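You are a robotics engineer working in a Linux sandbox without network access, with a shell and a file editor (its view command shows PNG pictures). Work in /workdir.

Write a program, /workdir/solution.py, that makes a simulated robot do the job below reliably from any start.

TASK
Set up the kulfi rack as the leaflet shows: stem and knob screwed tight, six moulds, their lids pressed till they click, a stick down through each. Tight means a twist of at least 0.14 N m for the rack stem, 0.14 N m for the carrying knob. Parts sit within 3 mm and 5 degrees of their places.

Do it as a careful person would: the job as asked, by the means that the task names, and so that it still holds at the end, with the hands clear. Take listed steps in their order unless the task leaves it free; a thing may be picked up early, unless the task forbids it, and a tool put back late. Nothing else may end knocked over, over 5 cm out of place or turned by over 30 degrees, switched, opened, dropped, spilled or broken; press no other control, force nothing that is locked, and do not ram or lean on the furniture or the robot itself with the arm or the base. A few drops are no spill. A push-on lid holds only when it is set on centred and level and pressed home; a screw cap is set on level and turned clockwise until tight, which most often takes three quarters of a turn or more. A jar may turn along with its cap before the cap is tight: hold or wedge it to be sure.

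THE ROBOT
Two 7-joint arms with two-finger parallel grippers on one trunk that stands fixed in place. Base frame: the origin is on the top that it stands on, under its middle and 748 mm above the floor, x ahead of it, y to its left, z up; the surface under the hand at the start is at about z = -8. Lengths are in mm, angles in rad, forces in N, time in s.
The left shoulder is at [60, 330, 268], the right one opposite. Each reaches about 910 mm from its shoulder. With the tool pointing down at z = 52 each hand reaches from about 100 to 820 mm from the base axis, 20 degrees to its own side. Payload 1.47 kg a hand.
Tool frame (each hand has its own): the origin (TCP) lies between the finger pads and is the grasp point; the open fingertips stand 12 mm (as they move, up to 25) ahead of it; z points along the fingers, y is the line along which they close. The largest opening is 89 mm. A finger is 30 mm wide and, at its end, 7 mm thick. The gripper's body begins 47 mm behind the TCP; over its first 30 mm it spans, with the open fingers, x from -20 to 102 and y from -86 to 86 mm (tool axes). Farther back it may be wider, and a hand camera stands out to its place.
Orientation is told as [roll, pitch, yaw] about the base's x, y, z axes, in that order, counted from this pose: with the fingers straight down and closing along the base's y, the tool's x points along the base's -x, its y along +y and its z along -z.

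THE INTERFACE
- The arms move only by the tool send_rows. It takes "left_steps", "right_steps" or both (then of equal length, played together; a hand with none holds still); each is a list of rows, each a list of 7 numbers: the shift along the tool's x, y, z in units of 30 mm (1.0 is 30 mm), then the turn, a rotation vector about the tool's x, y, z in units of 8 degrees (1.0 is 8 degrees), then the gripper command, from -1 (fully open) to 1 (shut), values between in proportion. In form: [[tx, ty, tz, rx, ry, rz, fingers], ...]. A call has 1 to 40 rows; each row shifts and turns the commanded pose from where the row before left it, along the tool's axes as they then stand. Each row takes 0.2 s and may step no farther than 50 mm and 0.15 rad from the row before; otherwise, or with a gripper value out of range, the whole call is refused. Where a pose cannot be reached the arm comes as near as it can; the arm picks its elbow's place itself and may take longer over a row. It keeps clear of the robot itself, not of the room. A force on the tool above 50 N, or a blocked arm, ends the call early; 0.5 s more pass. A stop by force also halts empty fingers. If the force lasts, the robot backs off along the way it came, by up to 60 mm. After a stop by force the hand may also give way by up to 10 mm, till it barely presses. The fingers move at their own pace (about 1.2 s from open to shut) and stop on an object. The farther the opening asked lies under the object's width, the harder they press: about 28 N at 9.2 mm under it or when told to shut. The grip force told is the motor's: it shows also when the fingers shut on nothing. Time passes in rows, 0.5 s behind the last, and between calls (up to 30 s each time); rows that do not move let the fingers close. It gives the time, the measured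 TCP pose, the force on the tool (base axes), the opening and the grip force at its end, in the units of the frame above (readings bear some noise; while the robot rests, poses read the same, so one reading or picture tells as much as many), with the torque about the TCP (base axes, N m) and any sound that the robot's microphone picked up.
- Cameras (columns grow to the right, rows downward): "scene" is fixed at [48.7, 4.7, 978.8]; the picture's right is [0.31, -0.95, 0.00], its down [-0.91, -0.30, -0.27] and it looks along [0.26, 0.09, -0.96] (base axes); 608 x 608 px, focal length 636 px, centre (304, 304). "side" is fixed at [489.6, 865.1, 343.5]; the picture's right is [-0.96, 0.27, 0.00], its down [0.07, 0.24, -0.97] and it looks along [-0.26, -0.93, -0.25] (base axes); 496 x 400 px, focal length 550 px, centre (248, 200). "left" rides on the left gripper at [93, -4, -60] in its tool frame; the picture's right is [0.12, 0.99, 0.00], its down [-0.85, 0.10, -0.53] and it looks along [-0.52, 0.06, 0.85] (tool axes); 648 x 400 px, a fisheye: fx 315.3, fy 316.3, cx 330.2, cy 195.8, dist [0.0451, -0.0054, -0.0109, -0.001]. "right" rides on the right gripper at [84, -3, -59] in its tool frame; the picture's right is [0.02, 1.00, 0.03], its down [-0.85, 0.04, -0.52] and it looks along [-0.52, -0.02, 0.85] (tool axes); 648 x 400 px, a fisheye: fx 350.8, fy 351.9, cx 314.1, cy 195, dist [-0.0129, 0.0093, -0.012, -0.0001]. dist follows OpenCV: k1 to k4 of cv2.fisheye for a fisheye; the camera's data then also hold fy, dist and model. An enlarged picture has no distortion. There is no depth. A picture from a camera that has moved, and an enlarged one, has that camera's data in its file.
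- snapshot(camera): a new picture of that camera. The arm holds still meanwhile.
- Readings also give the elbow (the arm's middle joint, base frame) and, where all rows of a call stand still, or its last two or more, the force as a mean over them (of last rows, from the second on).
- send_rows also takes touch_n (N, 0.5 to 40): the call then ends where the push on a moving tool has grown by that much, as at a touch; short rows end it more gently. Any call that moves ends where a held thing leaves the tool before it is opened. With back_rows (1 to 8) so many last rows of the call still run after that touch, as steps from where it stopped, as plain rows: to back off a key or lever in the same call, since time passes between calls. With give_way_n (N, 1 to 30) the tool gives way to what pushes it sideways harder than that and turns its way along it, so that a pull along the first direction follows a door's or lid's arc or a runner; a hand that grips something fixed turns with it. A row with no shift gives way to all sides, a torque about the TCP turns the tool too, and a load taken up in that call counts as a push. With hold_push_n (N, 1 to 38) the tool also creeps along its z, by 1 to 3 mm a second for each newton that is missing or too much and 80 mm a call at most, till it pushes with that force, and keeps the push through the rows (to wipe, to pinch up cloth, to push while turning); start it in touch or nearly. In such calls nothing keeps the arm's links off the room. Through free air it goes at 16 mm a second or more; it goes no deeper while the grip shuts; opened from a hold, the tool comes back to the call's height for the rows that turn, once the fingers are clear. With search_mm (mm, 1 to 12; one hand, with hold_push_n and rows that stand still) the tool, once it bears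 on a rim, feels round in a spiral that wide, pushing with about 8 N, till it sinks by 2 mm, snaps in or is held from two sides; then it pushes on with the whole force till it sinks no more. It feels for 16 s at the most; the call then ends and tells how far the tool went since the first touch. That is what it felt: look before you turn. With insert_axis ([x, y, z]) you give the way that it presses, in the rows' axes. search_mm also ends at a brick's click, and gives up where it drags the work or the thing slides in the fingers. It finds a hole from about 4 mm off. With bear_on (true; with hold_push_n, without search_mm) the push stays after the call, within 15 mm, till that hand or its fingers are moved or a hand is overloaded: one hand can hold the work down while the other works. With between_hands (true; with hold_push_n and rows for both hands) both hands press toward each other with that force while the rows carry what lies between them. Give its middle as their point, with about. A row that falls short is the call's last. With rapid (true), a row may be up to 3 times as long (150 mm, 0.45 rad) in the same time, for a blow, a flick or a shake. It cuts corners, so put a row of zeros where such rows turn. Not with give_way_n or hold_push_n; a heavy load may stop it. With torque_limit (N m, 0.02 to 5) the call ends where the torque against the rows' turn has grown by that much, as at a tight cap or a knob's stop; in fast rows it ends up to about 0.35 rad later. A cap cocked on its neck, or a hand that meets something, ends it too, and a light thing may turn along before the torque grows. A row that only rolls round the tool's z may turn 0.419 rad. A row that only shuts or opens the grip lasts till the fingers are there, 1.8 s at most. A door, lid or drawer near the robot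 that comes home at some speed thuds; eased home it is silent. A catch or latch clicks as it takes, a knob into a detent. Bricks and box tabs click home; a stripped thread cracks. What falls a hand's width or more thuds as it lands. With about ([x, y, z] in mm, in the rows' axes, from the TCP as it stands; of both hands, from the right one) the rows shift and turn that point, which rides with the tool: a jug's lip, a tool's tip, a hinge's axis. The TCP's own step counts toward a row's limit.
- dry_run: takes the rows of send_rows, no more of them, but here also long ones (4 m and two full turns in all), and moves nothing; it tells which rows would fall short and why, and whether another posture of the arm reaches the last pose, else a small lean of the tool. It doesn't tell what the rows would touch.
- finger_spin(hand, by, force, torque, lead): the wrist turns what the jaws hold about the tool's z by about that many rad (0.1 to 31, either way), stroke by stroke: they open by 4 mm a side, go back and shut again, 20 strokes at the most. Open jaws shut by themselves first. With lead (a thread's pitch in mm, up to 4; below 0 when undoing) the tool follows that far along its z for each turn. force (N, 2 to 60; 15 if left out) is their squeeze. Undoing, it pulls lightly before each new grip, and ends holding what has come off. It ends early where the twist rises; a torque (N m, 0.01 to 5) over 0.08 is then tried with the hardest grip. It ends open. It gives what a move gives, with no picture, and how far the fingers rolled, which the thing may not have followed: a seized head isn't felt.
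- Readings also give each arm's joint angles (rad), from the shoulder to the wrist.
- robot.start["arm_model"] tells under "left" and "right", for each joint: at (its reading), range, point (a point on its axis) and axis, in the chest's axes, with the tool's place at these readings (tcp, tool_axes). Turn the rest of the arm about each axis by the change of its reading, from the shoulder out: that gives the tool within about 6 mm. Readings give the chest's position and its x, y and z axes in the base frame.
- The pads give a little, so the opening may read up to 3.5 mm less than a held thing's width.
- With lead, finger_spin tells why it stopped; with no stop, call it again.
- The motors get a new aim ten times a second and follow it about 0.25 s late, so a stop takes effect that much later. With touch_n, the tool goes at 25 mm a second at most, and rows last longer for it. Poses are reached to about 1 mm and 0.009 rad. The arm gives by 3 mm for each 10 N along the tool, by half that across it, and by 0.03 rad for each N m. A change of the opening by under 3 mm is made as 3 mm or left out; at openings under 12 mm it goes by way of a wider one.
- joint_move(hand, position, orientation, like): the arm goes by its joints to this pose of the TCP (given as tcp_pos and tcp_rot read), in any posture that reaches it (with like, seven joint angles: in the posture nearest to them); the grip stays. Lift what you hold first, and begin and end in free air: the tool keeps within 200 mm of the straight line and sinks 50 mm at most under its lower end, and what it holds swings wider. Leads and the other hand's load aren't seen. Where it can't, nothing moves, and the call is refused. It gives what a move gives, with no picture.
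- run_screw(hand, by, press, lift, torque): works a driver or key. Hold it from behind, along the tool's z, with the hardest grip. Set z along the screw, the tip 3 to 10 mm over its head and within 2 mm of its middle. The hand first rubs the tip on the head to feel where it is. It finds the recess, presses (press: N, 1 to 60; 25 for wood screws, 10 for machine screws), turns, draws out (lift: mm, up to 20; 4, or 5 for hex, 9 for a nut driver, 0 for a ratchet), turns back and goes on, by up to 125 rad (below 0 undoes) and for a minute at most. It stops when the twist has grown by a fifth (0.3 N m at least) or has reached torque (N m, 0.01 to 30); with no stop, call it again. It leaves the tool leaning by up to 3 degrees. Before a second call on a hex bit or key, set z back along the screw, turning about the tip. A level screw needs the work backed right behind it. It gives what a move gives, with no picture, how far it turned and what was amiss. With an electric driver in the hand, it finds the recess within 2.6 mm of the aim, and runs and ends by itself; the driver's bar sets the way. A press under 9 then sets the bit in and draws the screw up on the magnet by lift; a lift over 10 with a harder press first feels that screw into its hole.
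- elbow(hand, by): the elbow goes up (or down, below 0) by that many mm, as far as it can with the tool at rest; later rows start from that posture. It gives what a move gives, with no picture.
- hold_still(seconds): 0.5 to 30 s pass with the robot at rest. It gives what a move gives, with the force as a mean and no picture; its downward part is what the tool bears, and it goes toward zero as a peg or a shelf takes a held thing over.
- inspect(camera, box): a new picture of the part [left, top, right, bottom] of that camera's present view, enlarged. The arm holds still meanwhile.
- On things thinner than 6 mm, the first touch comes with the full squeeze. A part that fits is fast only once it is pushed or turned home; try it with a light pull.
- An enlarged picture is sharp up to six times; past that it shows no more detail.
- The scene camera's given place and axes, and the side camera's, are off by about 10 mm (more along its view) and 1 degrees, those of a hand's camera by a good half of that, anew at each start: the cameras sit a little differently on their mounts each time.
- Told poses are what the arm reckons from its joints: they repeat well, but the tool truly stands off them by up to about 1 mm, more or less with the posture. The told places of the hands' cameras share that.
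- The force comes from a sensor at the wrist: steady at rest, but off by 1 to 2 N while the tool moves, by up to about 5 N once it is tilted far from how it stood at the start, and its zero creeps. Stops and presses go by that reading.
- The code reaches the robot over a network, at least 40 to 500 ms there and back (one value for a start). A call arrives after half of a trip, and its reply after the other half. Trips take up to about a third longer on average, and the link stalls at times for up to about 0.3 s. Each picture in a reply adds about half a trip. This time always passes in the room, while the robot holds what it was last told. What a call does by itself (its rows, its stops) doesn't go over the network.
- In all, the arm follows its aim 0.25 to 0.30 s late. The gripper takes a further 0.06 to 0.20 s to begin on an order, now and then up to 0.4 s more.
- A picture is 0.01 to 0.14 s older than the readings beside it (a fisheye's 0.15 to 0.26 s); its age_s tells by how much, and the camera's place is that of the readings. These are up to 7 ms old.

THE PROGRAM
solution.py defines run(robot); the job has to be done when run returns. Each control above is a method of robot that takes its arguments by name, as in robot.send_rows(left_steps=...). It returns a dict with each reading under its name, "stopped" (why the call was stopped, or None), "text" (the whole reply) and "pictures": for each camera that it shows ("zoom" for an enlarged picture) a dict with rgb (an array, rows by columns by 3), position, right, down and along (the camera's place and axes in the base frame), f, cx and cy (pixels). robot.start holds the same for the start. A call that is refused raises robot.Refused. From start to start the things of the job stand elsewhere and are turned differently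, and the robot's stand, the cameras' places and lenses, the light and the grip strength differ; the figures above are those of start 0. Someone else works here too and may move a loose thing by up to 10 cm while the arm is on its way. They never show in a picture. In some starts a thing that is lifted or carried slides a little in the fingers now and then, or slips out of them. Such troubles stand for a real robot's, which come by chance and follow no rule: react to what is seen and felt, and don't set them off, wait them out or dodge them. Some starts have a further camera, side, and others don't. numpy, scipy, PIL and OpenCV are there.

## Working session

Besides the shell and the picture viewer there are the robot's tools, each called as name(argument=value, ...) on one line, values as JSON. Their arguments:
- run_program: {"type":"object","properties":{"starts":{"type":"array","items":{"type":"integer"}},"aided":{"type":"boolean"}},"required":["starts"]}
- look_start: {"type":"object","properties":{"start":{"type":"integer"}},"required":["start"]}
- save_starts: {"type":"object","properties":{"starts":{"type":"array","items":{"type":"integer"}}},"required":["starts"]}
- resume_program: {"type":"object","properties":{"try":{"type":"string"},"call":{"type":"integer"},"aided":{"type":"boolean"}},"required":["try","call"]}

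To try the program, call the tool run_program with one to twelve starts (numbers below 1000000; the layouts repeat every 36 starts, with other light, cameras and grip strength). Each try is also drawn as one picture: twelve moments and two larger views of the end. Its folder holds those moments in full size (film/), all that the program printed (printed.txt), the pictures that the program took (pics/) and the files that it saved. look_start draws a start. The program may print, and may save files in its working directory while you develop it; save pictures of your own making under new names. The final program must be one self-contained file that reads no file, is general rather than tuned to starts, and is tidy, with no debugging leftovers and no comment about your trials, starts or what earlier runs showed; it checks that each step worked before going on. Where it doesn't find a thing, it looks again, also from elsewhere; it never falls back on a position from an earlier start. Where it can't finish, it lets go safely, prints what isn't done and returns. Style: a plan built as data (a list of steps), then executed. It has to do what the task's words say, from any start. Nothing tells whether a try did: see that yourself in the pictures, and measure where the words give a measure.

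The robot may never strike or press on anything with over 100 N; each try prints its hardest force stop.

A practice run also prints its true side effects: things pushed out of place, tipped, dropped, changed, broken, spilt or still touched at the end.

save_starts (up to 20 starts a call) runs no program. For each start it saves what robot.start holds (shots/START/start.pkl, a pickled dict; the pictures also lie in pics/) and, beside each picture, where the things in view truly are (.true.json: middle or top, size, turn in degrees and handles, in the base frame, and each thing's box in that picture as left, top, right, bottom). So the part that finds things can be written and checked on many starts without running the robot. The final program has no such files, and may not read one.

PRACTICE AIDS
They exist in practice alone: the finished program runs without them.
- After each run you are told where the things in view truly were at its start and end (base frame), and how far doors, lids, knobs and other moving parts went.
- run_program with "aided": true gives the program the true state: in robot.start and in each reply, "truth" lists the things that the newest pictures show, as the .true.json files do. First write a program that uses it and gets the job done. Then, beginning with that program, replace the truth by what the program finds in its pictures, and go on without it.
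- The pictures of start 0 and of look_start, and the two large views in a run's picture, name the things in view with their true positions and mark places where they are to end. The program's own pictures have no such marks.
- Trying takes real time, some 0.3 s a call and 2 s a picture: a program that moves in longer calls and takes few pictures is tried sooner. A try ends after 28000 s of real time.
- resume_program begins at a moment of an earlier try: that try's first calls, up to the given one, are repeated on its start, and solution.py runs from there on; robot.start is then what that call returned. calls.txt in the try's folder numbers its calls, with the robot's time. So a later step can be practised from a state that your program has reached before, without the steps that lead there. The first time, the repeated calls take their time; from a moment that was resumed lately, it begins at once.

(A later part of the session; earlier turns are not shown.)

```bash
cd /workdir && cat src/h_scout.py src/i_handle.py
```

```text
# ---------------------------------------------------------------- looking round

# Distance, slant and bearing of the looks at the rack that calibrate a hand's camera.
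CALIBRATION_LOOKS = ((330, 0.15, -1.4), (200, 0.65, 0.0), (320, 0.6, 1.4), (210, 0.4, 2.8))
# Places to look at, in the mat's frame: a grid over the mat and the table before it, then the table round them.
NEAR_PLACES = ((100, -90), (100, -270), (-70, -270), (-230, -270), (-230, -90), (-70, -90),
               (100, 90), (-70, 90), (100, 270), (-70, 270), (-230, 270), (-230, 90))
FAR_PLACES = ((-380, 130), (-380, -130), (-190, -480), (50, -480), (270, -370), (270, 370), (50, 480), (-190, 480))
STEEP, SLANTED = (0.1, 0.4, 0.7), (0.5, 0.35, 0.7)
# The support that a fit needs where a part is expected, and where it is newly found.
LIKELY, RACK_SEEN, FALLEN_SEEN = 0.35, 0.32, 0.08
SURE = {"stick block": 0.6, "stem block": 0.6, "lid": 0.47, "knob": 0.55, "mould": 0.55, "stem": 0.55, "stick": 0.55}


class Scout:
    """Keeps the world up to date by looking."""

    def __init__(self, link, pilot):
        self.link, self.pilot, self.world, self.hands = link, pilot, pilot.world, pilot.hands
        self.lost_near = None   # where a part that is missing now was last known to be

    def face(self, hands, target, distance, slants, bearing=None):
        """Bring the camera of one of the hands to face a target; gives that hand, or None if none can."""
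        station = self.pilot.go(lambda: best(self.pilot.lookout(hand, target, distance, slants, bearing)
                                             for hand in hands))
        if station is None:
            return None
        station.hand.settle()
        return station.hand

    def places(self, grid):
        return [carry(self.world.mat, (x, y, 20)) for x, y in grid]

    def spot_mat(self):
        self.world.mat, self.world.mat_half = find_mat(View(self.link.snapshot("scene")))

    def spot_rack(self, hand):
        """The rack as a hand first sees it: where the scene camera shows it, or else anywhere on the table."""
        world = self.world
        scene = View(self.link.snapshot("scene"))
        rough = find_rack(scene, carry(world.mat, (-90, 0, 0)), 250, world.rack)
        guesses = [carry(rack.pose, EZ * 35) for rack in (world.rack, rough) if rack]
        for target in guesses + self.places(NEAR_PLACES):
            if self.face([hand], target, 330, (0.15, 0.4), hand.arm.side * CALIBRATION_LOOKS[0][2]):
                rack = find_rack(hand.look(), target, SCAN_SPAN, world.rack)
                if rack and rough and world.rack is None:
                    mat, world.mat_half = find_mat(scene)
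                    world.mat = shift(np.clip(rack.pose[:3, 3] - rough.pose[:3, 3], -50, 50)) @ mat
                if rack:
                    return rack
        raise Trouble("the rack wasn't found")

    def calibrate(self, hand):
        """Measure the rack and the mount of a hand's camera on pictures from several sides."""
        world, rack, views = self.world, self.spot_rack(hand), []
        target = carry(rack.pose, EZ * 35)
        for distance, slant, bearing in CALIBRATION_LOOKS:
            if self.face([hand], target, distance, (slant, 0.55, 0.3), hand.arm.side * bearing):
                views.append(hand.look(target[None], 110))
        if len(views) < 3:
            raise Trouble("the rack can't be seen from enough sides")
        for lean in (0 * EZ, *(0.06 * heading(np.arange(6) * np.pi / 3 - np.pi / 2))):
            guess = Rack(about(shift(target), np.r_[0, 0, 0, lean]) @ rack.pose, rack.scale)
            share, fitted, correction = fit_mount(guess, views)
            if share > 0.6:
                fitted.scale = (fitted.scale + (world.rack or fitted).scale) / 2
                world.rack, hand.correction = fitted, correction
                return self.level_mat()
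        raise Trouble("the pictures of the rack don't agree")

    def level_mat(self):
        """Take the mat's height from the rack, which rests on it, on the table, or on both."""
        world = self.world
        rim = carry(sized(world.rack.pose, world.scale), circle(PLATE_RADIUS, 0)[0])
        if np.ptp(rim[:, 2]) > 4:
            world.mat[2, 3] = rim[:, 2].min() + MAT_THICKNESS
        else:
            world.mat[2, 3] = rim[:, 2].mean() + MAT_THICKNESS * (world.inside_mat(rim.mean(0)) < -45)

    def track_rack(self, hand, guesses=()):
        """Measure the rack again from where a hand is; tells whether it is about where it was, or is guessed."""
        world, guesses = self.world, guesses or [self.world.rack]
        solids = world.fixtures() + world.things(world.rack) + (hand.load.solids() if hand.held else [])
        view = hand.look(edge_points(guesses[0], hand.eye), 15)
        share, seen = max((measure_rack(view, guess, solids) for guess in guesses), key=lambda fit: fit[0])
        dev_note("rack", seen=seen.pose, fitted=list(seen.fitted), share=share)  # DEV
        print("   rack", seen.pose[:3, 3], rotvec(seen.pose) * 57.3, "share %.2f" % share)  # DEV
        if share > RACK_SEEN:
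            world.rack.pose = seen.pose
        return share > RACK_SEEN

    def regain_rack(self, hand):
        """Find the rack again: by a better look at where it was, or else anywhere and turned any way."""
        for guesses in (lambda: [self.world.rack], lambda: self.spot_rack(hand).turnings()):
            guesses = guesses()
            if self.face([hand], guesses[0].top, 300, (0.3, 0.1, 0.6)) and self.track_rack(hand, guesses):
                return
        raise Trouble("the rack wasn't found again")

    def examine(self, hand, part, least, *without):
        """Measure a part on an enlarged picture; tells whether it is there. Some things may be known not to hide it."""
        view, solids = hand.look(edge_points(part, hand.eye), 10), self.world.things(part, *without)
        share, seen = measure(view, part, solids + self.world.fixtures())
        there = share > least and is_plain(view, seen, solids, 0.1)
        dev_note("examine", part=(part.kind, part.pose), seen=seen.pose, share=share)  # DEV
        print("   examine", part.kind, seen.middle, "tilt %.1f" % np.degrees(seen.tilt), "moved", seen.top - part.top, "share %.2f" % share, there)  # DEV
        if there:
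            part.pose = seen.pose
        return there

    def missing(self):
        """The kinds of which there should be more than are known."""
        known = [part.kind for part in self.world.loose] + [kind for kind, _ in self.world.rack.fitted]
        known += [hand.held.kind for hand in self.hands if hand.held]
        return [kind for kind, count in COUNTS.items() if known.count(kind) < count]

    def scan(self, hand, centre):
        """Look for missing parts that stand round a place, and note those that are found; gives the picture."""
        world, view = self.world, hand.look()
        for kind in self.missing():
            tried = []
            for part in sightings(view, world, kind, centre) if SHAPES[kind].stands() else ():
                if (kind not in self.missing() or not world.has_room(part)
                        or len(tried) >= 3 or any(norm(part.top - top) < 10 for top in tried)):
                    continue
                if self.examine(hand, part, SURE[kind]) and world.has_room(part):
                    world.add(part)
                else:
                    tried.append(part.top)
        return view

    def gather_fallen(self, views, places, leaning):
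        """Note the missing parts that several pictures show fallen round some places, if a close look agrees."""
        world = self.world
        for kind in (kind for kind in self.missing() if isinstance(SHAPES[kind], Shape)):
            for view in views:
                view.disregard(world.outlines(view.eye))
            for score, part in fallen(views, world, kind, places, leaning)[:8]:
                if score > 0.06: print("   fallen", kind, leaning, part.middle, part.pose[:3, 2], "score %.2f" % score, world.has_room(part, True))  # DEV
                if score > FALLEN_SEEN and kind in self.missing() and world.has_room(part, fallen=True):
                    hand = self.face(self.hands, part.middle, 260, STEEP)
                    if hand and self.examine(hand, replace(part), SURE[kind] - (score > 2 * FALLEN_SEEN) * 0.15):
                        world.add(max(part, part.reversed(), key=world.handiness) if part.shape.reversible else part)

    def restock(self, block):
        """Look for missing parts in the holes of a block."""
        for part in block.contents():
            if part.kind in self.missing() and not self.world.standing_at([part]):
                hand = self.face(self.hands, part.middle, 240, (0.7, 0.5, 0.35), np.pi)
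                if hand and self.examine(hand, part, SURE[part.kind]):
                    self.world.add(part)

    def rounds(self):
        """Rounds of looks, each of (place, slants, bearing), from the likeliest on."""
        grid = self.places(NEAR_PLACES)
        if self.lost_near is not None:
            near = np.append(self.lost_near[:2], self.world.mat[2, 3] + 20)
            grid.sort(key=lambda place: norm(place - near))
            yield [(near, STEEP, None)] + [(near, SLANTED, k * np.pi / 2) for k in range(4)]
        yield [(place, STEEP, None) for place in grid]
        yield [(place, STEEP, None) for place in self.places(FAR_PLACES)]
        yield [(place, SLANTED, None) for place in grid]

    def survey(self):
        """Look round the table till everything is found."""
        world, views, searched = self.world, [], []
        for looks in self.rounds():
            for place, slants, bearing in looks:
                hand = self.missing() and self.face(self.hands, place, 330, slants, bearing)
                if self.missing(): print("survey", place, bearing, hand and hand.name, self.missing())  # DEV
                if hand:
                    views.append(self.scan(hand, place))
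            if world.surveyed:
                for block in [part for part in world.loose if part not in searched]:
                    self.restock(block)
                    searched.append(block)
            elif len(views) <= len(NEAR_PLACES):
                world.mat, world.mat_half = fit_mat(world, views)
                world.leaflet_span = fit_leaflet(world, views)
            places, slants, _ = zip(*looks)
            self.gather_fallen(views, places, leaning=False)
            if SLANTED in slants:
                self.gather_fallen(views, places, leaning=True)
            if not self.missing():
                break
        world.surveyed, self.lost_near = True, None

    def lose(self, hand, part):
        """Forget a part that isn't where it was, and its block's load if that has moved too, and look for them."""
        world, gone = self.world, [part]
        for block in world.parts(f"{part.kind} block"):
            load, top = world.standing_at(block.contents()), block.top
            if part in load and self.face([hand], top, 330, STEEP):
                there = self.examine(hand, block, LIKELY)
                gone += [] if there else [block]
                gone += [] if there and norm((block.top - top)[:2]) < 2.5 else load
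        world.loose = [other for other in world.loose if other not in gone]
        self.lost_near = part.middle
        self.survey()


# ---------------------------------------------------------------- handling parts

# Groups of leans that a hand may have from the axis of what it holds, from the most natural on.
LEANS = ((0.0, 0.13, 0.26), (0.4, -0.25, -0.5), (-0.7, -0.85, -1.0), (-1.15, -1.3, -np.pi / 2))
ANY_LEANS = LEANS + ((1.2, np.pi / 2, 1.8), (-1.8, -2.1, -2.4, 2.1), (np.pi, -2.8))
SPARES = (14, 7)    # how much wider than a part the fingers open
PICK_RISE = 100 * EZ
TOUCH = 4.0


def steepest(poses):
    """Of some tool poses, the one that points down the most."""
    return poses[poses[:, 2, 2].argmin()]


class Handler:
    """Takes parts up and puts them down."""

    def __init__(self, scout):
        self.scout, self.pilot, self.world, self.hands = scout, scout.pilot, scout.world, scout.hands
        self.failures = []      # tool poses at which a part couldn't be taken

    def holder(self):
        return next((hand for hand in self.hands if hand.held), None)

    def failures_at(self, part):
        return [pose for pose in self.failures if norm(pose[:3, 3] - part.on_axis(part.hold.height)) < 35]

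    def approach(self, hand, part, poses, rise, bonus=0.0, things=None):
        """The best station for taking or leaving a part at one of some tool poses, or None."""
        things = self.world.things(part) if things is None else things
        bonus -= 20 * sum((poses[:, :3, 1] @ failure[:3, 1]) ** 8 for failure in self.failures_at(part))
        for spare in SPARES:
            balls = hand.balls(part.width, part.width + spare)
            station = self.pilot.station(hand, poses, rise, balls, things, bonus + 0.5 * spare, -1 if hand.held else 1)
            if station:
                return replace(station, part=part, opening=part.width + spare)
        return None

    def reach(self, choose, what):
        station = self.pilot.go(choose)
        if station is None:
            raise NoWay(f"{what} can't be reached")
        return station

    def grasp(self, hand, part, lean, bonus=0.0, things=None):
        """A station for taking a part with some lean: as deep as the ground allows, or else with the very tips."""
        poses, palm = part.pose @ SPINS @ part.grip(lean), hand.palm()
        if gap_to_solids(placed(poses[:1], palm), palm[:, 3], part.solids())[0] < 5:
            return None
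        poses, spot = [steepest(poses)] if part.lying else poses, part.on_axis(part.hold.height)
        ground = self.world.ground(spot) + 1.5
        if spot[2] < ground + 4 and part.lying and abs(poses[0][2, 0]) > 0.15:
            return None
        stations = (self.approach(hand, part, np.array([kept_above(pose, part.width, floor) for pose in poses]),
                                  PICK_RISE, bonus - cost, things)
                    for floor, cost in ((ground, 0), (spot[2] - 3, 12)) if floor >= ground)
        return next(filter(None, stations), None)

    def choose_pick(self, parts, delivery, groups=LEANS):
        """A station at the first of some parts that can be taken with a grip for which delivery has a station too."""
        for leans in groups:
            onward = [(hand, lean, delivery(hand, parts[0].grip(lean))) for hand in self.hands for lean in leans]
            for part in parts:
                station = best(self.grasp(hand, part, lean, then.merit) for hand, lean, then in onward if then)
                if station:
                    return station
        return None

    def descend(self, station, goal):
        """Bring the open fingers down round a part; round one that lies they may bear lightly on the ground."""
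        hand, part, up = station.hand, station.part, unit(station.rise)
        hand.move(shift(up * (part.hold.depth + 28 + part.lying * part.shape.radius)) @ goal, stride=10)
        touched = hand.feel(shift(-4.5 * EZ * part.lying) @ goal, TOUCH + 1)
        if up @ (hand.pose - goal)[:3, 3] > 3 + part.lying:
            station.withdraw()
            raise Trouble(f"the fingers met something on their way to the {part.kind}")
        if touched and part.lying:
            hand.move(shift(-2 * EZ) @ hand.pose)

    def pick(self, station):
        """From its hover, take a loose part up."""
        hand, part = station.hand, station.part
        grip = inverse(part.pose) @ station.pose
        hand.grip(station.opening)
        hand.move(shift(0.6 * station.rise) @ station.pose)
        hand.settle()
        try:
            if not self.scout.examine(hand, part, LIKELY):
                raise Trouble(f"the {part.kind} isn't where it was")
            self.descend(station, part.pose @ grip)
            hand.grip(0)
            if not hand.spans(part):
                raise Trouble(f"the fingers missed the {part.kind}")
        except Trouble:
            self.failures.append(station.pose)
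            self.release(station)
            self.scout.lose(hand, part)
            raise
        self.world.loose.remove(part)
        hand.held = part.moved(inverse(hand.pose))
        station.withdraw()
        self.check_grip(hand)

    def berths(self, part, tilt, height, reserved):
        """Poses a little over free spots of the mat, for leaving a part at a tilt and taking it by its top later."""
        world, rest = self.world, part.shape.rest(tilt, part.scale)
        laid = [Part(part.kind, shift(spot + height * EZ) @ spin @ rest, part.scale)
                for spot in world.free_spots(part, reserved) for spin in SPINS[::2]]
        lean = -np.pi / 2 if part.kind == "stick" else -0.7
        return [there.pose for there in laid
                if not tilt or any(self.grasp(hand, there, lean, things=world.things(part)) for hand in self.hands)]

    def landings(self, part, reserved=()):
        """For each way to leave a part, the best first, what gives the station for it from a hand and its grip."""
        def landing(berths, hand, grip):
            turned = inverse(berths[0]) @ steepest(berths[0] @ SPINS @ grip)
            return self.approach(hand, part, berths @ turned, PICK_RISE)

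        ways = [(tilt, 3) for tilt in part.shape.tilts if tilt < np.pi]
        ways = (self.berths(part, tilt, height, reserved) for tilt, height in ways + [(max(ways)[0], 20)])
        return (partial(landing, berths) for berths in ways if berths)

    def put_down(self, station):
        """From its hover, set the held part down, and see how it comes to rest."""
        hand = station.hand
        hand.move(shift(20 * EZ) @ station.pose)
        hand.feel(shift(-12 * EZ) @ station.pose, TOUCH)
        self.check_grip(hand)
        self.scout.lost_near = hand.load.middle
        self.release(station)
        self.scout.survey()

    def unload(self, reserved=()):
        """Put down what a hand holds, if anything."""
        hand = self.holder()
        if hand:
            stations = (self.pilot.go(partial(landing, hand, inverse(hand.held.pose)))
                        for landing in self.landings(hand.held, reserved))
            station = next(filter(None, stations), None)
            if station is None:
                raise NoWay("no free place can be reached")
            self.put_down(station)

    def set_aside(self, parts, reserved=()):
        """Move one of some parts to a roomy place, and leave it upright if one grip can turn it so far."""
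        for part in parts:
            for landing in self.landings(part, reserved):
                for part.taken_at in range(len(part.shape.holds)):
                    station = self.pilot.go(partial(self.choose_pick, [part], landing, ANY_LEANS))
                    if station:
                        print("  aside", station.hand.name, station.pose[:3, 3], "lean %.2f" % angle_between(station.pose[:3, 2], -part.pose[:3, 2]), "open %.0f" % station.opening)  # DEV
                        self.pick(station)
                        return self.unload(reserved)
            part.taken_at = 0
        raise NoWay(f"no {parts[0].kind} can be reached")

    @staticmethod
    def check_grip(hand):
        if not hand.spans(hand.held):
            raise Trouble(f"the {hand.held.kind} has slipped out")

    @staticmethod
    def release(station):
        station.hand.grip(station.opening)
        station.hand.held = None
        station.withdraw()

    def recover(self):
        """After a trouble, note whether a part has left the fingers, and over what place."""
        hand = self.holder()
        if hand:
            hand.settle()
            if not hand.spans(hand.held):
                self.scout.lost_near, hand.held = hand.load.middle, None
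```

```bash
cd /workdir && cat src/j_assemble.py src/z_run.py
```

```text
# ---------------------------------------------------------------- assembling

@dataclass(frozen=True)
class Joint:
    """How a part goes onto the rack; heights are those of the part over its place."""
    host: str       # the part that it goes onto, unless that is the rack itself
    entry: float    # where it may first touch
    rest: float     # it is in once it stands lower than this
    probes: tuple = (0, 0)      # how far off its place it is tried in turn, the way that the camera judges worst


JOINTS = {"stem": Joint(None, 14, 7), "knob": Joint("stem", 12, 9.5), "mould": Joint(None, 38, 2.5),
          "lid": Joint("mould", 7, 4.5), "stick": Joint("lid", 87, 20, (0, 0, 4, -4, 8, -8))}
SIGHTING_GAP = 28       # from a held part to its host while both are measured
THREAD_PITCH = 1.0
SNUG, TIGHT, TIGHT_ENOUGH = 0.07, 0.25, 0.19    # twists in N m
HELD_PRESS, FINGERTIP_PRESS = 26, 38            # forces on a lid
SPRING = 0.3            # how far the arm gives along the tool, in mm for each newton


def twisted(reply):
    """Whether a call ended at its torque limit."""
    if reply["stopped"] and "torque" not in reply["stopped"]:
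        raise Trouble(reply["stopped"])
    return bool(reply["stopped"])


def sits(part, goal, height):
    """Whether a part stands over its goal, and at most so high."""
    offset = (part.middle - goal.middle) @ goal.pose[:3, :3]
    return (norm(offset[:2]) < 4 and offset[2] < height * goal.scale
            and angle_between(part.pose[:3, 2], goal.pose[:3, 2]) < 0.06 + 0.01 * height)


def rolls(angle, stride, push=0.0):
    """Steps that advance along the tool by push and then roll about it."""
    count = max(1, int(np.ceil(abs(angle) / stride)))
    return [(0, 0, push, 0, 0, 0)] + [(0, 0, 0, 0, 0, angle / count)] * count


class Fitter:
    """Puts parts onto the rack and makes them fast."""

    def __init__(self, handler):
        self.handler, self.scout, self.pilot, self.world = handler, handler.scout, handler.pilot, handler.world
        self.clicked = set()

    def delivery(self, kind, seat, hand, grip):
        """A station at which a hand with some grip brings a part to its place."""
        goal = self.world.rack.member(kind, seat)
        rise = goal.pose[:3, 2] * (JOINTS[kind].entry * goal.scale + SIGHTING_GAP + 25)
        return self.handler.approach(hand, goal, goal.pose @ SPINS @ grip, rise)

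    def fetch(self, kind, seat):
        """Have a part of a kind in a grip with which it can be brought to its place; gives the hand."""
        world, handler, delivery = self.world, self.handler, partial(self.delivery, kind, seat)
        hand = handler.holder()
        if hand and (hand.held.kind, hand.held.taken_at) == (kind, 0) and delivery(hand, inverse(hand.held.pose)):
            return hand
        handler.unload()
        for _ in range(4):
            parts = sorted(world.parts(kind), key=lambda part: (len(handler.failures_at(part)), part.tilt > 1,
                                                                norm(part.middle - world.rack.top)))
            if not parts:
                raise Trouble(f"no {kind} was found")
            station = self.pilot.go(partial(handler.choose_pick, parts, delivery))
            if station:
                print("  pick", station.hand.name, station.pose[:3, 3], "lean %.2f" % angle_between(station.pose[:3, 2], -station.part.pose[:3, 2]), "open %.0f" % station.opening)  # DEV
                handler.pick(station)
                return station.hand
            handler.set_aside(parts)
        raise Trouble(f"no grip on a {kind} leads to its place")

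    def sight(self, hand, seat):
        """Measure the held part and what it goes onto in one picture; gives the part as it is to stand."""
        rack, kind = self.world.rack, hand.held.kind
        goal = rack.member(kind, seat)
        host = JOINTS[kind].host and rack.member(JOINTS[kind].host, seat)
        view = hand.look(np.vstack([edge_points(part, hand.eye) for part in (hand.load, host) if part]), 8)
        share, seen = measure_held(view, hand.load, hand.pose)
        dev_note("held", part=(kind, hand.load.pose), seen=seen.pose, share=share)  # DEV
        print("   held foot", (inverse(hand.pose) @ seen.pose - hand.held.pose)[:3, 3], "turn %.1f" % np.degrees(angle_between(seen.pose[:3, 2], hand.load.pose[:3, 2])), "share %.2f" % share)  # DEV
        if share > LIKELY:
            hand.held = seen.moved(inverse(hand.pose))
        if not host:
            return goal
        motion, share = match(view, host, shift(host.top), (2, 2, 0.5, 0.003, 0.003, 0.003), 3, hand.load.solids())
        dev_note("host", part=(host.kind, host.pose), seen=motion @ host.pose, share=share)  # DEV
        print("   host", host.moved(motion).top - host.top, "share %.2f" % share)  # DEV
        return goal.moved(motion) if share > LIKELY else goal

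    def insert(self, station, seat):
        """From the hover, lower the held part into its place till it rests there."""
        hand, joint, axis = station.hand, JOINTS[station.part.kind], unit(station.rise)
        entry = joint.entry * self.world.scale

        def over(goal, height):
            return shift(axis * height) @ onto(hand.load.pose, goal.pose) @ hand.pose

        hand.move(over(self.world.rack.member(station.part.kind, seat), entry + SIGHTING_GAP))
        hand.settle()
        goal = self.sight(hand, seat)
        for last, probe in zip((None, *joint.probes), joint.probes):
            aside = shift(probe * unit(np.cross(axis, hand.pose[:3, 1])))
            if probe != last:
                hand.move(aside @ over(goal, entry + 8), tolerance=1.2, stride=10)
            hand.feel(aside @ over(goal, -3), TOUCH)
            self.handler.check_grip(hand)
            height = axis @ (hand.load.pose - goal.pose)[:3, 3]
            print("   rests at %.1f" % height, hand.reading("ft_force"))  # DEV
            if height < joint.rest * self.world.scale:
                return
        station.withdraw()
        raise Trouble(f"the {goal.kind} stuck {height:.0f} mm over its place")

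    @staticmethod
    def press(station, force):
        """Push on from a touch, with up to a force."""
        station.hand.feel(shift(-(SPRING * force + 7) * unit(station.rise)) @ station.hand.pose, force, stride=1)

    def accept(self, hand, kind, seat):
        """Note a part as fitted if a hand's camera shows it in its place, and as loose if it only stands near it."""
        rack = self.world.rack
        goal, seen = rack.member(kind, seat), rack.member(kind, seat)
        if self.scout.examine(hand, seen, SURE[kind] - 0.1):
            if sits(seen, goal, JOINTS[kind].rest):
                rack.fitted.append((kind, seat))
            else:
                self.world.add(seen)
        return (kind, seat) in rack.fitted

    def look_at_place(self, kind, seat):
        """Bring a camera to face a place on the rack from outside; gives the hand."""
        goal = self.world.rack.member(kind, seat)
        hand = self.scout.face(self.handler.hands, goal.top, 220, SLANTED, rotvec(goal.pose)[2])
        if hand is None:
            raise NoWay(f"the place of the {kind} can't be seen")
        return hand

    def set_on(self, kind, seat=None):
        """Bring a part to its place on the rack; a lid is pressed while it is still held."""
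        scout, handler = self.scout, self.handler
        if kind in scout.missing() and not handler.holder():
            if self.accept(self.look_at_place(kind, seat), kind, seat):
                return
            if scout.lost_near is not None or not self.world.parts(kind):
                scout.survey()
        hand = self.fetch(kind, seat)
        station = handler.reach(partial(self.delivery, kind, seat, hand, inverse(hand.held.pose)), "its place")
        hand.settle()
        handler.check_grip(hand)
        if not scout.track_rack(hand):
            scout.regain_rack(hand)
            station = handler.reach(partial(self.delivery, kind, seat, hand, inverse(hand.held.pose)), "its place")
        if norm(self.world.rack.member(kind, seat).top - station.part.top) > 4:
            raise Trouble("the rack has been moved")
        clicks = hand.link.clicks
        self.insert(station, seat)
        if kind == "lid":
            self.press(station, HELD_PRESS)
        handler.release(station)
        hand.settle()
        if kind == "lid" and hand.link.clicks > clicks:
            self.clicked.add(seat)
        if not self.accept(hand, kind, seat):
            scout.lost_near = station.part.middle
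            raise Trouble(f"the {kind} isn't seen in its place")

    def roll_range(self, hand):
        """How far back and forth a hand can roll where it is."""
        angles = np.arange(-62, 63) * 0.1
        q = hand.joints + np.outer(angles, np.eye(7)[6] * hand.arm.side)
        balls = hand.balls(hand.width)
        solids = self.world.fixtures() + self.world.things(self.world.rack)
        free = ((q[:, 6] > hand.arm.low[6] + 0.25) & (q[:, 6] < hand.arm.high[6] - 0.25)
                & (gap_to_solids(placed(hand.arm.tool(q), balls), balls[:, 3], solids) > 10)
                & (self.pilot.arm_gaps(hand, q, balls) > 5))
        return angles[~free & (angles < 0)].max() + 0.1, angles[~free & (angles > 0)].min() - 0.1

    def take_by(self, kind):
        """Bring a hand down round the stem or the knob on the rack, along its axis; gives the station."""
        world, handler = self.world, self.handler
        part = world.rack.member(kind, None)
        poses, rise = part.pose @ SPINS @ part.grip(0), 70 * part.pose[:3, 2]
        station = handler.reach(lambda: best(handler.approach(hand, part, poses, rise, things=world.things(world.rack))
                                             for hand in handler.hands), f"the {kind}")
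        hand = station.hand
        hand.grip(station.opening)
        hand.settle()
        seen = replace(part)
        if not self.scout.examine(hand, seen, LIKELY, world.rack):
            self.scout.regain_rack(hand)
            raise Trouble(f"the {kind} isn't where it was")
        height = part.hold.height
        handler.descend(station, shift(seen.on_axis(height) - part.on_axis(height)) @ station.pose)
        return station

    def wind(self, station):
        """Turn what stands between the fingers clockwise, stroke by stroke, till it is tight."""
        hand, snug, pushes = station.hand, False, itertools.cycle((12, 18, 8))
        for _ in range(24):
            hand.send(rolls(max(self.roll_range(hand)[0], -0.8 if snug else -np.inf), 0.41, -0.7))
            room, zero = self.roll_range(hand)[1], hand.twist
            hand.grip(0)
            if not hand.spans(station.part):
                raise Trouble(f"the fingers missed the {station.part.kind}")
            if snug:
                push = SPRING * next(pushes)
                if twisted(hand.send(rolls(min(room, 0.5), 0.04, push), torque_limit=TIGHT)):
                    return
                print("   slow twist %.2f" % (hand.twist - zero), hand.reading("ft_force"))  # DEV
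                if hand.twist - zero > TIGHT_ENOUGH:
                    return
                snug = hand.twist - zero > SNUG
                hand.send(rolls(0, 1, 0.7 - push))
            else:
                push = 0.7 + THREAD_PITCH * room / (2 * np.pi)
                snug = twisted(hand.send(rolls(room, 0.41, push), torque_limit=SNUG))
                print("   stroke %.1f z %.1f twist %.2f" % (room, hand.pose[2, 3], hand.twist - zero), hand.reading("ft_force"))  # DEV
            hand.grip(station.part.width + 10)
        raise Trouble(f"the {station.part.kind} doesn't come tight")

    def work_on(self, kind, action):
        """Do something with a hand round the stem or the knob, let go, and see where the rack stands then."""
        station = self.take_by(kind)
        try:
            action(station)
        finally:
            self.handler.release(station)
            station.hand.settle()
            if not self.scout.track_rack(station.hand):
                self.scout.regain_rack(station.hand)

    def is_down(self, hand, kind, seat, height):
        """Whether a hand's camera shows a fitted part at most so high over its place."""
        rack = self.world.rack
        seen = rack.member(kind, seat)
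        return self.scout.examine(hand, seen, LIKELY, rack) and sits(seen, rack.member(kind, seat), height)

    def screw_tight(self, kind):
        self.work_on(kind, self.wind)
        if not self.is_down(self.pilot.working, kind, None, 2.5):
            raise Trouble(f"the {kind} isn't seen to be down")

    def carry_rack(self, place, station):
        hand, rack = station.hand, self.world.rack
        hand.grip(0)
        grip = inverse(rack.pose) @ hand.pose
        above, there = (onto(rack.pose, shift((*spot[:2], place[2]))) @ hand.pose for spot in (rack.pose[:3, 3], place))
        try:
            hand.move(shift(10 * EZ) @ above, stride=4)
            hand.move(shift(10 * EZ) @ there, stride=12)
            hand.feel(shift(-4 * EZ) @ there, TOUCH + 3, stride=2)
        finally:
            rack.pose = hand.pose @ inverse(grip)

    def steady(self):
        """Carry the rack by its knob farther onto the mat, if it would tip over the mat's edge under a push."""
        world = self.world
        self.handler.unload()
        for _ in range(3):
            if world.footing() > -6:
                return
            place, in_way = world.room_for_rack()
            print("  steady", world.footing(), place - world.rack.pose[:3, 3], [part.kind for part in in_way])  # DEV
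            for part in in_way:
                self.handler.set_aside([part], [post(shift(place), PLATE_RADIUS * world.scale, 0, 50)])
            self.work_on("knob", partial(self.carry_rack, place))
        raise Trouble("the rack still overhangs the mat's edge")

    def press_home(self, seat):
        """Press a lid with the fingertips if it hasn't clicked yet."""
        if seat in self.clicked:
            return
        lid, opening = self.world.rack.member("lid", seat), 14
        height = lid.shape.height * lid.scale + fingertip(opening) + 8
        poses = lid.pose @ SPINS @ shift(EZ * height) @ turn(EX * np.pi)
        station = self.handler.reach(lambda: best(
            self.pilot.station(hand, poses, 60 * lid.pose[:3, 2], hand.balls(opening), self.world.things())
            for hand in self.handler.hands), "the lid")
        hand, clicks = station.hand, station.hand.link.clicks
        hand.grip(opening)
        try:
            hand.move(station.pose)
            hand.feel(shift(-12 * lid.pose[:3, 2]) @ station.pose, TOUCH)
            self.press(station, FINGERTIP_PRESS)
        finally:
            station.withdraw()
        if hand.link.clicks == clicks and not self.is_down(self.look_at_place("lid", seat), "lid", seat, 1):
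            raise Trouble("the lid didn't click")


# ---------------------------------------------------------------- the job

TRIES, REPEATS = 10, 4


class Job:
    """The actions that the plan is made of."""

    def __init__(self, robot):
        link = Link(robot)
        self.hands = [Hand(link, name) for name in HANDS]
        self.world = World()
        self.pilot = Pilot(self.hands, self.world)
        self.scout = Scout(link, self.pilot)
        self.handler = Handler(self.scout)
        self.fitter = Fitter(self.handler)

    def plan(self):
        """The steps in their order, as (name, action, arguments...)."""
        pilot, scout, fitter, seats = self.pilot, self.scout, self.fitter, range(len(SEATS))
        return [
            ("find the mat", scout.spot_mat),
            *((f"clear the {hand.name} hand from the view", pilot.choose_parking, hand) for hand in self.hands),
            *((f"measure the rack with the {hand.name} hand", scout.calibrate, hand) for hand in self.hands),
            ("find the parts", scout.survey),
            ("set the stem on", fitter.set_on, "stem"),
            ("screw the stem tight", fitter.screw_tight, "stem"),
            ("set the knob on", fitter.set_on, "knob"),
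            ("screw the knob tight", fitter.screw_tight, "knob"),
            ("stand the rack firmly on the mat", fitter.steady),
            *((f"put mould {seat + 1} in", fitter.set_on, "mould", seat) for seat in seats),
            *(step for seat in seats for step in ((f"set lid {seat + 1} on", fitter.set_on, "lid", seat),
                                                  (f"click lid {seat + 1} home", fitter.press_home, seat))),
            *((f"put stick {seat + 1} in", fitter.set_on, "stick", seat) for seat in seats),
            ("take the hands clear", pilot.park),
        ]

    def attempt(self, name, action, *arguments):
        """Do a step, and again after a trouble that doesn't keep coming back; tells whether it was done."""
        troubles = []
        while len(troubles) < TRIES and all(troubles.count(trouble) < REPEATS for trouble in troubles):
            try:
                self.handler.recover()
                action(*arguments)
                dev_state(self, name)  # DEV
                return True
            except Trouble as trouble:
                troubles.append(str(trouble))
                print(f"{name}: {trouble}")
        return False

    def give_up(self):
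        """Put down what is held and take the hands clear."""
        self.attempt("put the held part down", self.handler.unload)
        self.attempt("take the hands clear", self.pilot.park)


def run(robot):
    job = Job(robot)
    plan = job.plan()
    plan = dev_plan(job, plan)  # DEV
    for index, step in enumerate(plan):
        if not job.attempt(*step):
            job.give_up()
            print("Not done:", "; ".join(name for name, *_ in plan[index:]))
            return
    print("The kulfi rack is set up.")
```

```bash
cd /workdir && cat src/c_shapes.py; cat w/build.sh w/devtail.py w/sub.py w/sum.py w/calls.py
```

```text
# ---------------------------------------------------------------- the kit
# Sizes are in mm for a kit of scale 1; the scale is measured on the rack.

class Solid:
    """A box, or a cylinder about its z, given by its middle and half sizes."""

    def __init__(self, pose, half, cylinder=False):
        self.middle, self.into = pose[:3, 3], inverse(pose)
        self.half, self.cylinder = np.array(half, float), cylinder

    def distance(self, points):
        local = np.abs(carry(self.into, points))
        if self.cylinder:
            gap = np.stack([norm(local[..., :2]), local[..., 2]], -1) - self.half[1:]
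        else:
            gap = local - self.half
        return norm(np.maximum(gap, 0)) + np.minimum(gap.max(-1), 0)


def post(pose, radius, low, high):
    return Solid(pose @ shift(EZ * (low + high) / 2), (radius, radius, (high - low) / 2), cylinder=True)


def box(pose, low, high):
    return Solid(pose @ shift(np.add(low, high) / 2), np.subtract(high, low) / 2)


def circle(radius, z):
    angles = np.linspace(0, 2 * np.pi, int(np.clip(2.5 * radius, 24, 120)), endpoint=False)
    return radius * heading(angles) + z * EZ, heading(angles + np.pi / 2)


def line(begin, end, spacing=3.0):
    count = max(2, int(norm(np.subtract(end, begin)) / spacing))
    return np.linspace(begin, end, 2 * count + 1)[1::2], np.tile(unit(np.subtract(end, begin)), (count, 1))


def joined(curves):
    return tuple(np.concatenate(column) for column in zip(*curves))


# The least and the most of each material's tint (green to purple) and warmth (blue to red), as log ratios.
STEEL = (-0.2, -0.5), (0.15, 0.7)
PINK = (0.13, -0.2), (2.0, 1.5)
WOOD = (-0.45, 0.25), (0.3, 2.0)
SIGHT_STEPS = np.array([1, 2, 4, 7, 11, 16, 22, 30, 40, 52, 66, 82, 100, 125, 155])[:, None, None]


@dataclass(frozen=True)
class Hold:
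    """A place on a part's axis at which the fingers take it."""
    height: float
    width: float
    depth: float        # how far the fingertips reach past that place


@dataclass(frozen=True)
class Shape:
    """A round part, told by (radius, height) pairs above its foot."""
    profile: tuple      # its outside, from foot to top
    marks: tuple        # circles within its end faces
    bulk: tuple         # (radius, low, high) of cylinders that contain it
    colour: tuple
    tilts: tuple        # at which it can be left on level ground, the handiest first
    holds: tuple        # where it can be gripped, the usual place first
    reversible: bool = False

    @property
    def height(self):
        return self.profile[-1][1]

    @property
    def radius(self):
        return max(radius for radius, _ in self.profile)

    def hides(self, points, eye):
        probes = points + SIGHT_STEPS * unit(eye - points)
        radii, heights = np.array(self.profile).T
        return (norm(probes[..., :2]) < np.interp(probes[..., 2], heights, radii, 0, 0) - 0.05).any(0)

    def outline(self, eye):
        ways = unit(np.diff([(0, 0), *self.profile, (0, self.height)], axis=0))
        curves = [circle(*corner) for corner, bend in zip(self.profile, norm(np.diff(ways, axis=0))) if bend > 0.4]
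        for (r0, z0), (r1, z1) in zip(self.profile, self.profile[1:]):
            if z1 - z0 < 5:
                continue
            graze = (r0 + (r1 - r0) * (eye[2] - z0) / (z1 - z0)) / max(norm(eye[:2]), 1e-6)
            for side in (-1, 1) if abs(graze) < 1 else ():
                out = heading(np.arctan2(eye[1], eye[0]) + side * np.arccos(graze))
                curves.append(line(r0 * out + z0 * EZ, r1 * out + z1 * EZ))
        points, tangents = joined(curves)
        seen = ~self.hides(points, eye)
        facing = [circle(r, z) for r, z in self.marks if (eye[2] > z + 10 if z > self.height / 2 else eye[2] < -10)]
        return joined([(points[seen], tangents[seen])] + facing)

    def solids(self, pose, scale):
        return [post(pose, *(scale * np.array(piece))) for piece in self.bulk]

    def hull(self):
        return np.concatenate([circle(radius, z)[0][::4] for radius, low, high in self.bulk
                               for z in np.linspace(low, high, int((high - low) / 25) + 2)])

    def rest(self, tilt, scale=1.0):
        """Its pose on level ground, with its middle over the origin and its top toward x."""
        lowest = min(z * np.cos(tilt) - radius * np.sin(tilt) for radius, z in self.profile)
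        return shift(-scale * np.array([self.height / 2 * np.sin(tilt), 0, lowest])) @ turn(EY * tilt)

    def stands(self):
        """The poses in which it may stand on the ground."""
        return [np.eye(4)] if 0 in self.tilts else []

    def falls(self, leaning):
        """The poses in which it may lie on the ground after a fall, or lean on something."""
        step = (15 if leaning else 12) / max(self.height, 2 * self.radius)
        tilts = np.arange(0.5, np.pi / 2 if self.reversible else 2.7, step) if leaning else self.tilts
        return [turn(EZ * yaw) @ self.rest(tilt) for tilt in tilts
                for yaw in np.linspace(0, 2 * np.pi, 1 + int(2 * np.pi * np.sin(tilt) / step), endpoint=False)]


@dataclass(frozen=True)
class Block:
    """A wooden block in whose holes parts of one kind stand."""
    half: tuple
    height: float
    content: str
    holes: tuple
    colour: tuple = WOOD

    def outline(self, eye):
        corners = np.array([(1, 1), (-1, 1), (-1, -1), (1, -1), (1, 1)]) * self.half
        return joined([line((*a, z), (*b, z)) for a, b in zip(corners, corners[1:]) for z in (0, self.height)
                       if z or (eye[:2] - a) @ unit(a + b) > 40])

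    def solids(self, pose, scale):
        x, y = scale * np.array(self.half)
        return [box(pose, (-x, -y, 0), (x, y, scale * self.height))]

    def stands(self):
        return [turn(EZ * yaw) for yaw in np.linspace(-np.pi / 4, np.pi / 4, int(0.45 * self.half[1]))]


SHAPES = {
    "stick block": Block((22.8, 136), 27.5, "stick", (-115, -69, -23, 23, 69, 115)),
    "stem block": Block((30, 30), 25.5, "stem", (0,)),
    "lid": Shape(((17, 0), (19.4, 6.9), (23.5, 7), (23.5, 16), (22.5, 17)), ((5, 17), (2.9, 14), (2.9, 0)),
                 ((19.4, 0, 7), (23.5, 7, 17)), PINK, (0, 1.3, np.pi / 2, np.pi), (Hold(12, 47, 4.5),)),
    "knob": Shape(((12, 0), (12, 16), (18, 16.1), (18, 28), (13, 33)), (),
                  ((12, 0, 16), (18, 16, 33)), WOOD, (0, 1.21, np.pi / 2, np.pi), (Hold(22, 36, 10),)),
    "mould": Shape(((16.5, 0), (22.5, 70), (22.5, 80)), ((20.1, 80),), ((18.5, 0, 24), (20.5, 24, 48), (22.5, 48, 80)),
                   STEEL, (0, 1.485, np.pi), (Hold(75, 45, 12), Hold(24, 39, 12))),
    "stem": Shape(((9, 0), (9, 85), (13.1, 85.1), (13.1, 100), (3, 100.1), (3, 111), (2, 112)), (),
                  ((9, 0, 85), (13, 85, 100), (3, 100, 112)), STEEL, (1.523, 0),
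                  (Hold(92.5, 26, 12), Hold(55, 18, 8), Hold(15, 18, 8))),
    "stick": Shape(((1.3, 0), (2.3, 3), (2.3, 127), (1.3, 130)), (), ((2.5, 0, 130),), WOOD, (np.pi / 2,),
                   (Hold(119, 4.6, 11), Hold(65, 4.6, 8), Hold(11, 4.6, 8)), reversible=True),
}
COUNTS = {"stick block": 1, "stem block": 1, "lid": 6, "knob": 1, "mould": 6, "stem": 1, "stick": 6}
SEATS = [turn(EZ * k * np.pi / 3) @ shift((64, 0, 0)) for k in range(6)]
PLATE_RADIUS, PLATE_TOP = 90, 5
RING_OUTER, RING_INNER, RING_TOP = 24, 21.3, 43
HUB = Shape(((11, 5), (11, 50), (3, 50.1), (3, 63), (2, 64)), (), ((11, 0, 50), (3, 50, 64)), STEEL, (), ())
FOOT_HEIGHT = {"stem": 50, "knob": 150, "mould": 5, "lid": 78, "stick": 8}
MAT_THICKNESS, HOLE_FLOOR = 8, 4


@dataclass(eq=False)
class Part:
    """A loose part or a block; its pose is that of its foot, with z along its axis."""
    kind: str
    pose: np.ndarray
    scale: float
    taken_at: int = 0   # which of its shape's holds is used

    @property
    def shape(self):
        return SHAPES[self.kind]

    @property
    def hold(self):
        return self.shape.holds[self.taken_at]

    @property
    def tilt(self):
        return angle_between(self.pose[:3, 2], EZ)

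    @property
    def lying(self):
        return 1 < self.tilt < np.pi - 1

    @property
    def middle(self):
        return self.on_axis(self.shape.height / 2)

    @property
    def top(self):
        return self.on_axis(self.shape.height)

    @property
    def width(self):
        return self.hold.width * self.scale

    def on_axis(self, height):
        return carry(self.pose, EZ * height * self.scale)

    def grip(self, lean):
        """The pose, in the part's frame, of a tool that holds it and leans from its axis toward the camera's side."""
        reach = fingertip(self.width) - self.hold.depth
        pose = shift(EZ * self.hold.height * self.scale) @ turn(EY * lean) @ turn(EX * np.pi) @ shift(-EZ * reach)
        return kept_above(pose, self.width, 4.5) if np.cos(lean) > 0 else pose

    def moved(self, motion):
        return replace(self, pose=motion @ self.pose)

    def reversed(self):
        return replace(self, pose=self.pose @ shift(EZ * self.shape.height * self.scale) @ turn(EX * np.pi))

    def outline(self, eye):
        return self.shape.outline(eye)

    def solids(self):
        return self.shape.solids(self.pose, self.scale)

    def hull(self):
        return carry(sized(self.pose, self.scale), self.shape.hull())

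    def contents(self):
        """The parts that stand in it, if it is a full block."""
        return [Part(self.shape.content, self.pose @ shift(self.scale * np.array([0, y, HOLE_FLOOR])), self.scale)
                for y in (self.shape.holes if isinstance(self.shape, Block) else ())]


@dataclass(eq=False)
class Rack:
    """The rack and the (kind, seat) pairs that are fitted to it; stem and knob have no seat."""
    pose: np.ndarray
    scale: float
    fitted: list = field(default_factory=list)

    @property
    def top(self):
        """The middle of the rings' tops."""
        return carry(self.pose, EZ * RING_TOP * self.scale)

    def moved(self, motion):
        return replace(self, pose=motion @ self.pose)

    def turnings(self):
        """The rack turned in each of the ways that leave its rings where they are."""
        return [replace(self, pose=self.pose @ frame(seat[:3, :3])) for seat in SEATS]

    @staticmethod
    def place(kind, seat):
        return (np.eye(4) if seat is None else SEATS[seat]) @ shift(EZ * FOOT_HEIGHT[kind])

    def member(self, kind, seat):
        """A part where it belongs."""
        place = self.place(kind, seat)
        return Part(kind, self.pose @ frame(place[:3, :3], place[:3, 3] * self.scale), self.scale)

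    def outline(self, eye):
        members = [(HUB, np.eye(4))] + [(SHAPES[kind], self.place(kind, seat))
                                        for kind, seat in self.fitted if kind != "stick"]
        pieces = [(np.eye(4), circle(PLATE_RADIUS, PLATE_TOP))]
        pieces += [(seat, circle(radius, RING_TOP)) for seat in SEATS for radius in (RING_OUTER, RING_INNER)]
        pieces += [(place, shape.outline(carry(inverse(place), eye))) for shape, place in members]
        points, tangents, owners = joined([(carry(place, p), t @ place[:3, :3].T, np.full(len(p), id(place)))
                                           for place, (p, t) in pieces])
        seen = np.ones(len(points), bool)
        for shape, place in members:
            others, into = seen & (owners != id(place)), inverse(place)
            seen[others] = ~shape.hides(carry(into, points[others]), carry(into, eye))
        return points[seen], tangents[seen]

    def solids(self):
        solids = [post(self.pose, PLATE_RADIUS * self.scale, 0, RING_TOP * self.scale)]
        solids += HUB.solids(self.pose, self.scale)
        for kind, seat in self.fitted:
            solids += self.member(kind, seat).solids()
        return solids
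#!/bin/bash
# build.sh dev|final [extra tail files]
cd /workdir
if [ "$1" = final ]; then cat src/*.py | grep -v '# DEV$' > solution.py; else shift; cat src/*.py w/devtail.py "$@" > solution.py; fi
python -m py_compile solution.py && wc -l solution.py


# ================= DEV ONLY
import pickle, time, traceback, base64
np.set_printoptions(suppress=True, precision=1, linewidth=220)
RESUME = None
UNTIL = None
class Recorder:
    def __init__(s, robot):
        s.robot, s.start, s.Refused, s.log = robot, dict(robot.start), robot.Refused, []
        s.t0 = time.time(); s.base = RESUME['call'] if RESUME else 0
        if RESUME: s.start['pictures'] = {c: s.snapshot(camera=c)['pictures'][c] for c in ('scene', 'left', 'right')}
    def __getattr__(s, name):
        def call(**k):
            t = time.time()
            try: o = getattr(s.robot, name)(**k)
            except s.Refused as e:
                s.log.append((name, k, str(e))); print('  #%d REFUSED' % s.count(), name, e); raise
            e = dict(o); e['pictures'] = {c: {a: b for a, b in p.items() if a != 'rgb'} for c, p in o['pictures'].items()}; e['real'] = time.time() - t
            s.log.append((name, k, e))
            extra = [l for l in o['text'].split('\n') if not l.startswith(('left_', 'right_', 'chest', 'clock')) and 'joints allow' not in l and 'as was asked' not in l and 'stops so far' not in l and 'mean' not in l]
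            if extra and name not in ('snapshot', 'inspect'): print('  #%d t=%s' % (s.count(), o.get('clock')), name, extra)
            return o
        return call
    def count(s): return s.base + sum(not isinstance(l[2], str) for l in s.log)
def dev_state(job, tag):
    world, hands = job.world, job.hands
    P = lambda p: p and (p.kind, p.pose)
    st = dict(mat=world.mat.copy(), half=world.mat_half, span=world.leaflet_span, rack=world.rack and (world.rack.pose, world.rack.scale, list(world.rack.fitted)), loose=[P(p) for p in world.loose], surveyed=world.surveyed,
              hands=[dict(correction=h.correction, parked=h.parked, mount=h.mount, opening=h.opening, held=P(h.held)) for h in hands], call=REC.count(), tag=tag,
              working=job.pilot.working and job.pilot.working.name, clicked=set(job.fitter.clicked))
    STATES.append(st)
    print('== [%s] call %d sim %.0f real %.0f cpu %.0f' % (tag, REC.count(), hands[0].link.readings['clock'], time.time() - REC.t0, time.process_time()))
def dev_plan(job, plan):
    names = [step[0] for step in plan]
    end = names.index(UNTIL) + 1 if UNTIL else None
    if not RESUME: return plan[:end]
    st, w = RESUME, job.world
    w.mat, w.mat_half, w.rack, w.surveyed = st['mat'], st['half'], Rack(*st['rack']), st.get('surveyed', True)
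    w.loose = [Part(k, p, w.scale) for k, p in st['loose']]; w.leaflet_span = st.get('span', w.leaflet_span)
    for h, d in zip(job.hands, st['hands']):
        h.correction, h.parked, h.mount, h.opening = d['correction'], d['parked'], d['mount'], d['opening']
        if np.abs(h.joints - h.parked).max() > 0.1: job.pilot.working = h
    job.fitter.clicked = st.get('clicked', set())
    return plan[names.index(st['tag']) + 1:end]
STATES = []
def dev_note(tag, **k): REC.log[-1][2].setdefault('notes', []).append((tag, k))
_run = run
def run(robot):
    global REC
    REC = Recorder(robot)
    try: _run(REC)
    except Exception: print(traceback.format_exc())
    finally:
        pickle.dump((REC.log, STATES), open('log.pkl', 'wb'))
        print('\n' * 2000)
def sub(f,a,b):
    f='/workdir/src/'+f; s=open(f).read(); assert s.count(a)==1,(f,s.count(a),a); open(f,'w').write(s.replace(a,b))
def span(f,a,b,new):
    f='/workdir/src/'+f; s=open(f).read(); i=s.index(a); j=s.index(b,i) if b else len(s); open(f,'w').write(s[:i]+new+s[j:])
"""troubles and odd replies of the runs that match"""
import sys,glob,re
for d in sorted(glob.glob('/workdir/runs/%s'%sys.argv[1]),key=lambda d:(d.split('/')[-1][:3],int(d.split('start')[-1]))):
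    L=[l for l in open(d+'/printed.txt').read().split('\n') if l]
    print('##',d.split('/')[-1],[l for l in L if l.startswith('==')][-1:]); seen=set(); 
    for l in L:
        if l.startswith(('   ','==','  pick','survey','[','Not done','The kulfi')) and not l.startswith('    '): continue
        if 'torque grew' in l or re.search(r"\['heard: snap'(, 'hardest[^']*')?\]",l): continue
        k=re.sub(r'#\d+ t=[\d.]+ \w+','',l)
        if k in seen: continue
        seen.add(k); print(l[:int(sys.argv[2]) if len(sys.argv)>2 else 210])
import sys,pickle,numpy as np
np.set_printoptions(suppress=True,precision=2,linewidth=200)
log,S=pickle.load(open('/workdir/runs/%s/log.pkl'%sys.argv[1],'rb'))
base=S[-1]['call']-0 if False else 0
n=int(sys.argv[4]) if len(sys.argv)>4 else 0
for name,k,o in log:
    n+=not isinstance(o,str)
    if not int(sys.argv[2])<=n<=int(sys.argv[3]): continue
    h=k.get('hand') or k.get('camera') or ('left' if 'left_steps' in k else 'right' if 'right_steps' in k else None)
    if isinstance(o,str): print(n,'REFUSED',name,h,np.array(k.get('position')),np.array(k.get('like'))); continue
    if name in('snapshot','inspect','hold_still'): print(n,name,h); continue
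    print(n,name[:5],h[0],len(k.get(h+'_steps',[])) or '',k.get('touch_n',''),np.round(o[h+'_tcp_pos'],1),'q',np.array(o[h+'_joint angles']),'w',o[h+'_width'],'F',np.round(o[h+'_ft_force']),('like',np.array(k['like'])) if 'like' in k and np.abs(np.array(k['like'])-o[h+'_joint angles']).max()>0.15 else '',(o['stopped'] or '')[:60])
```

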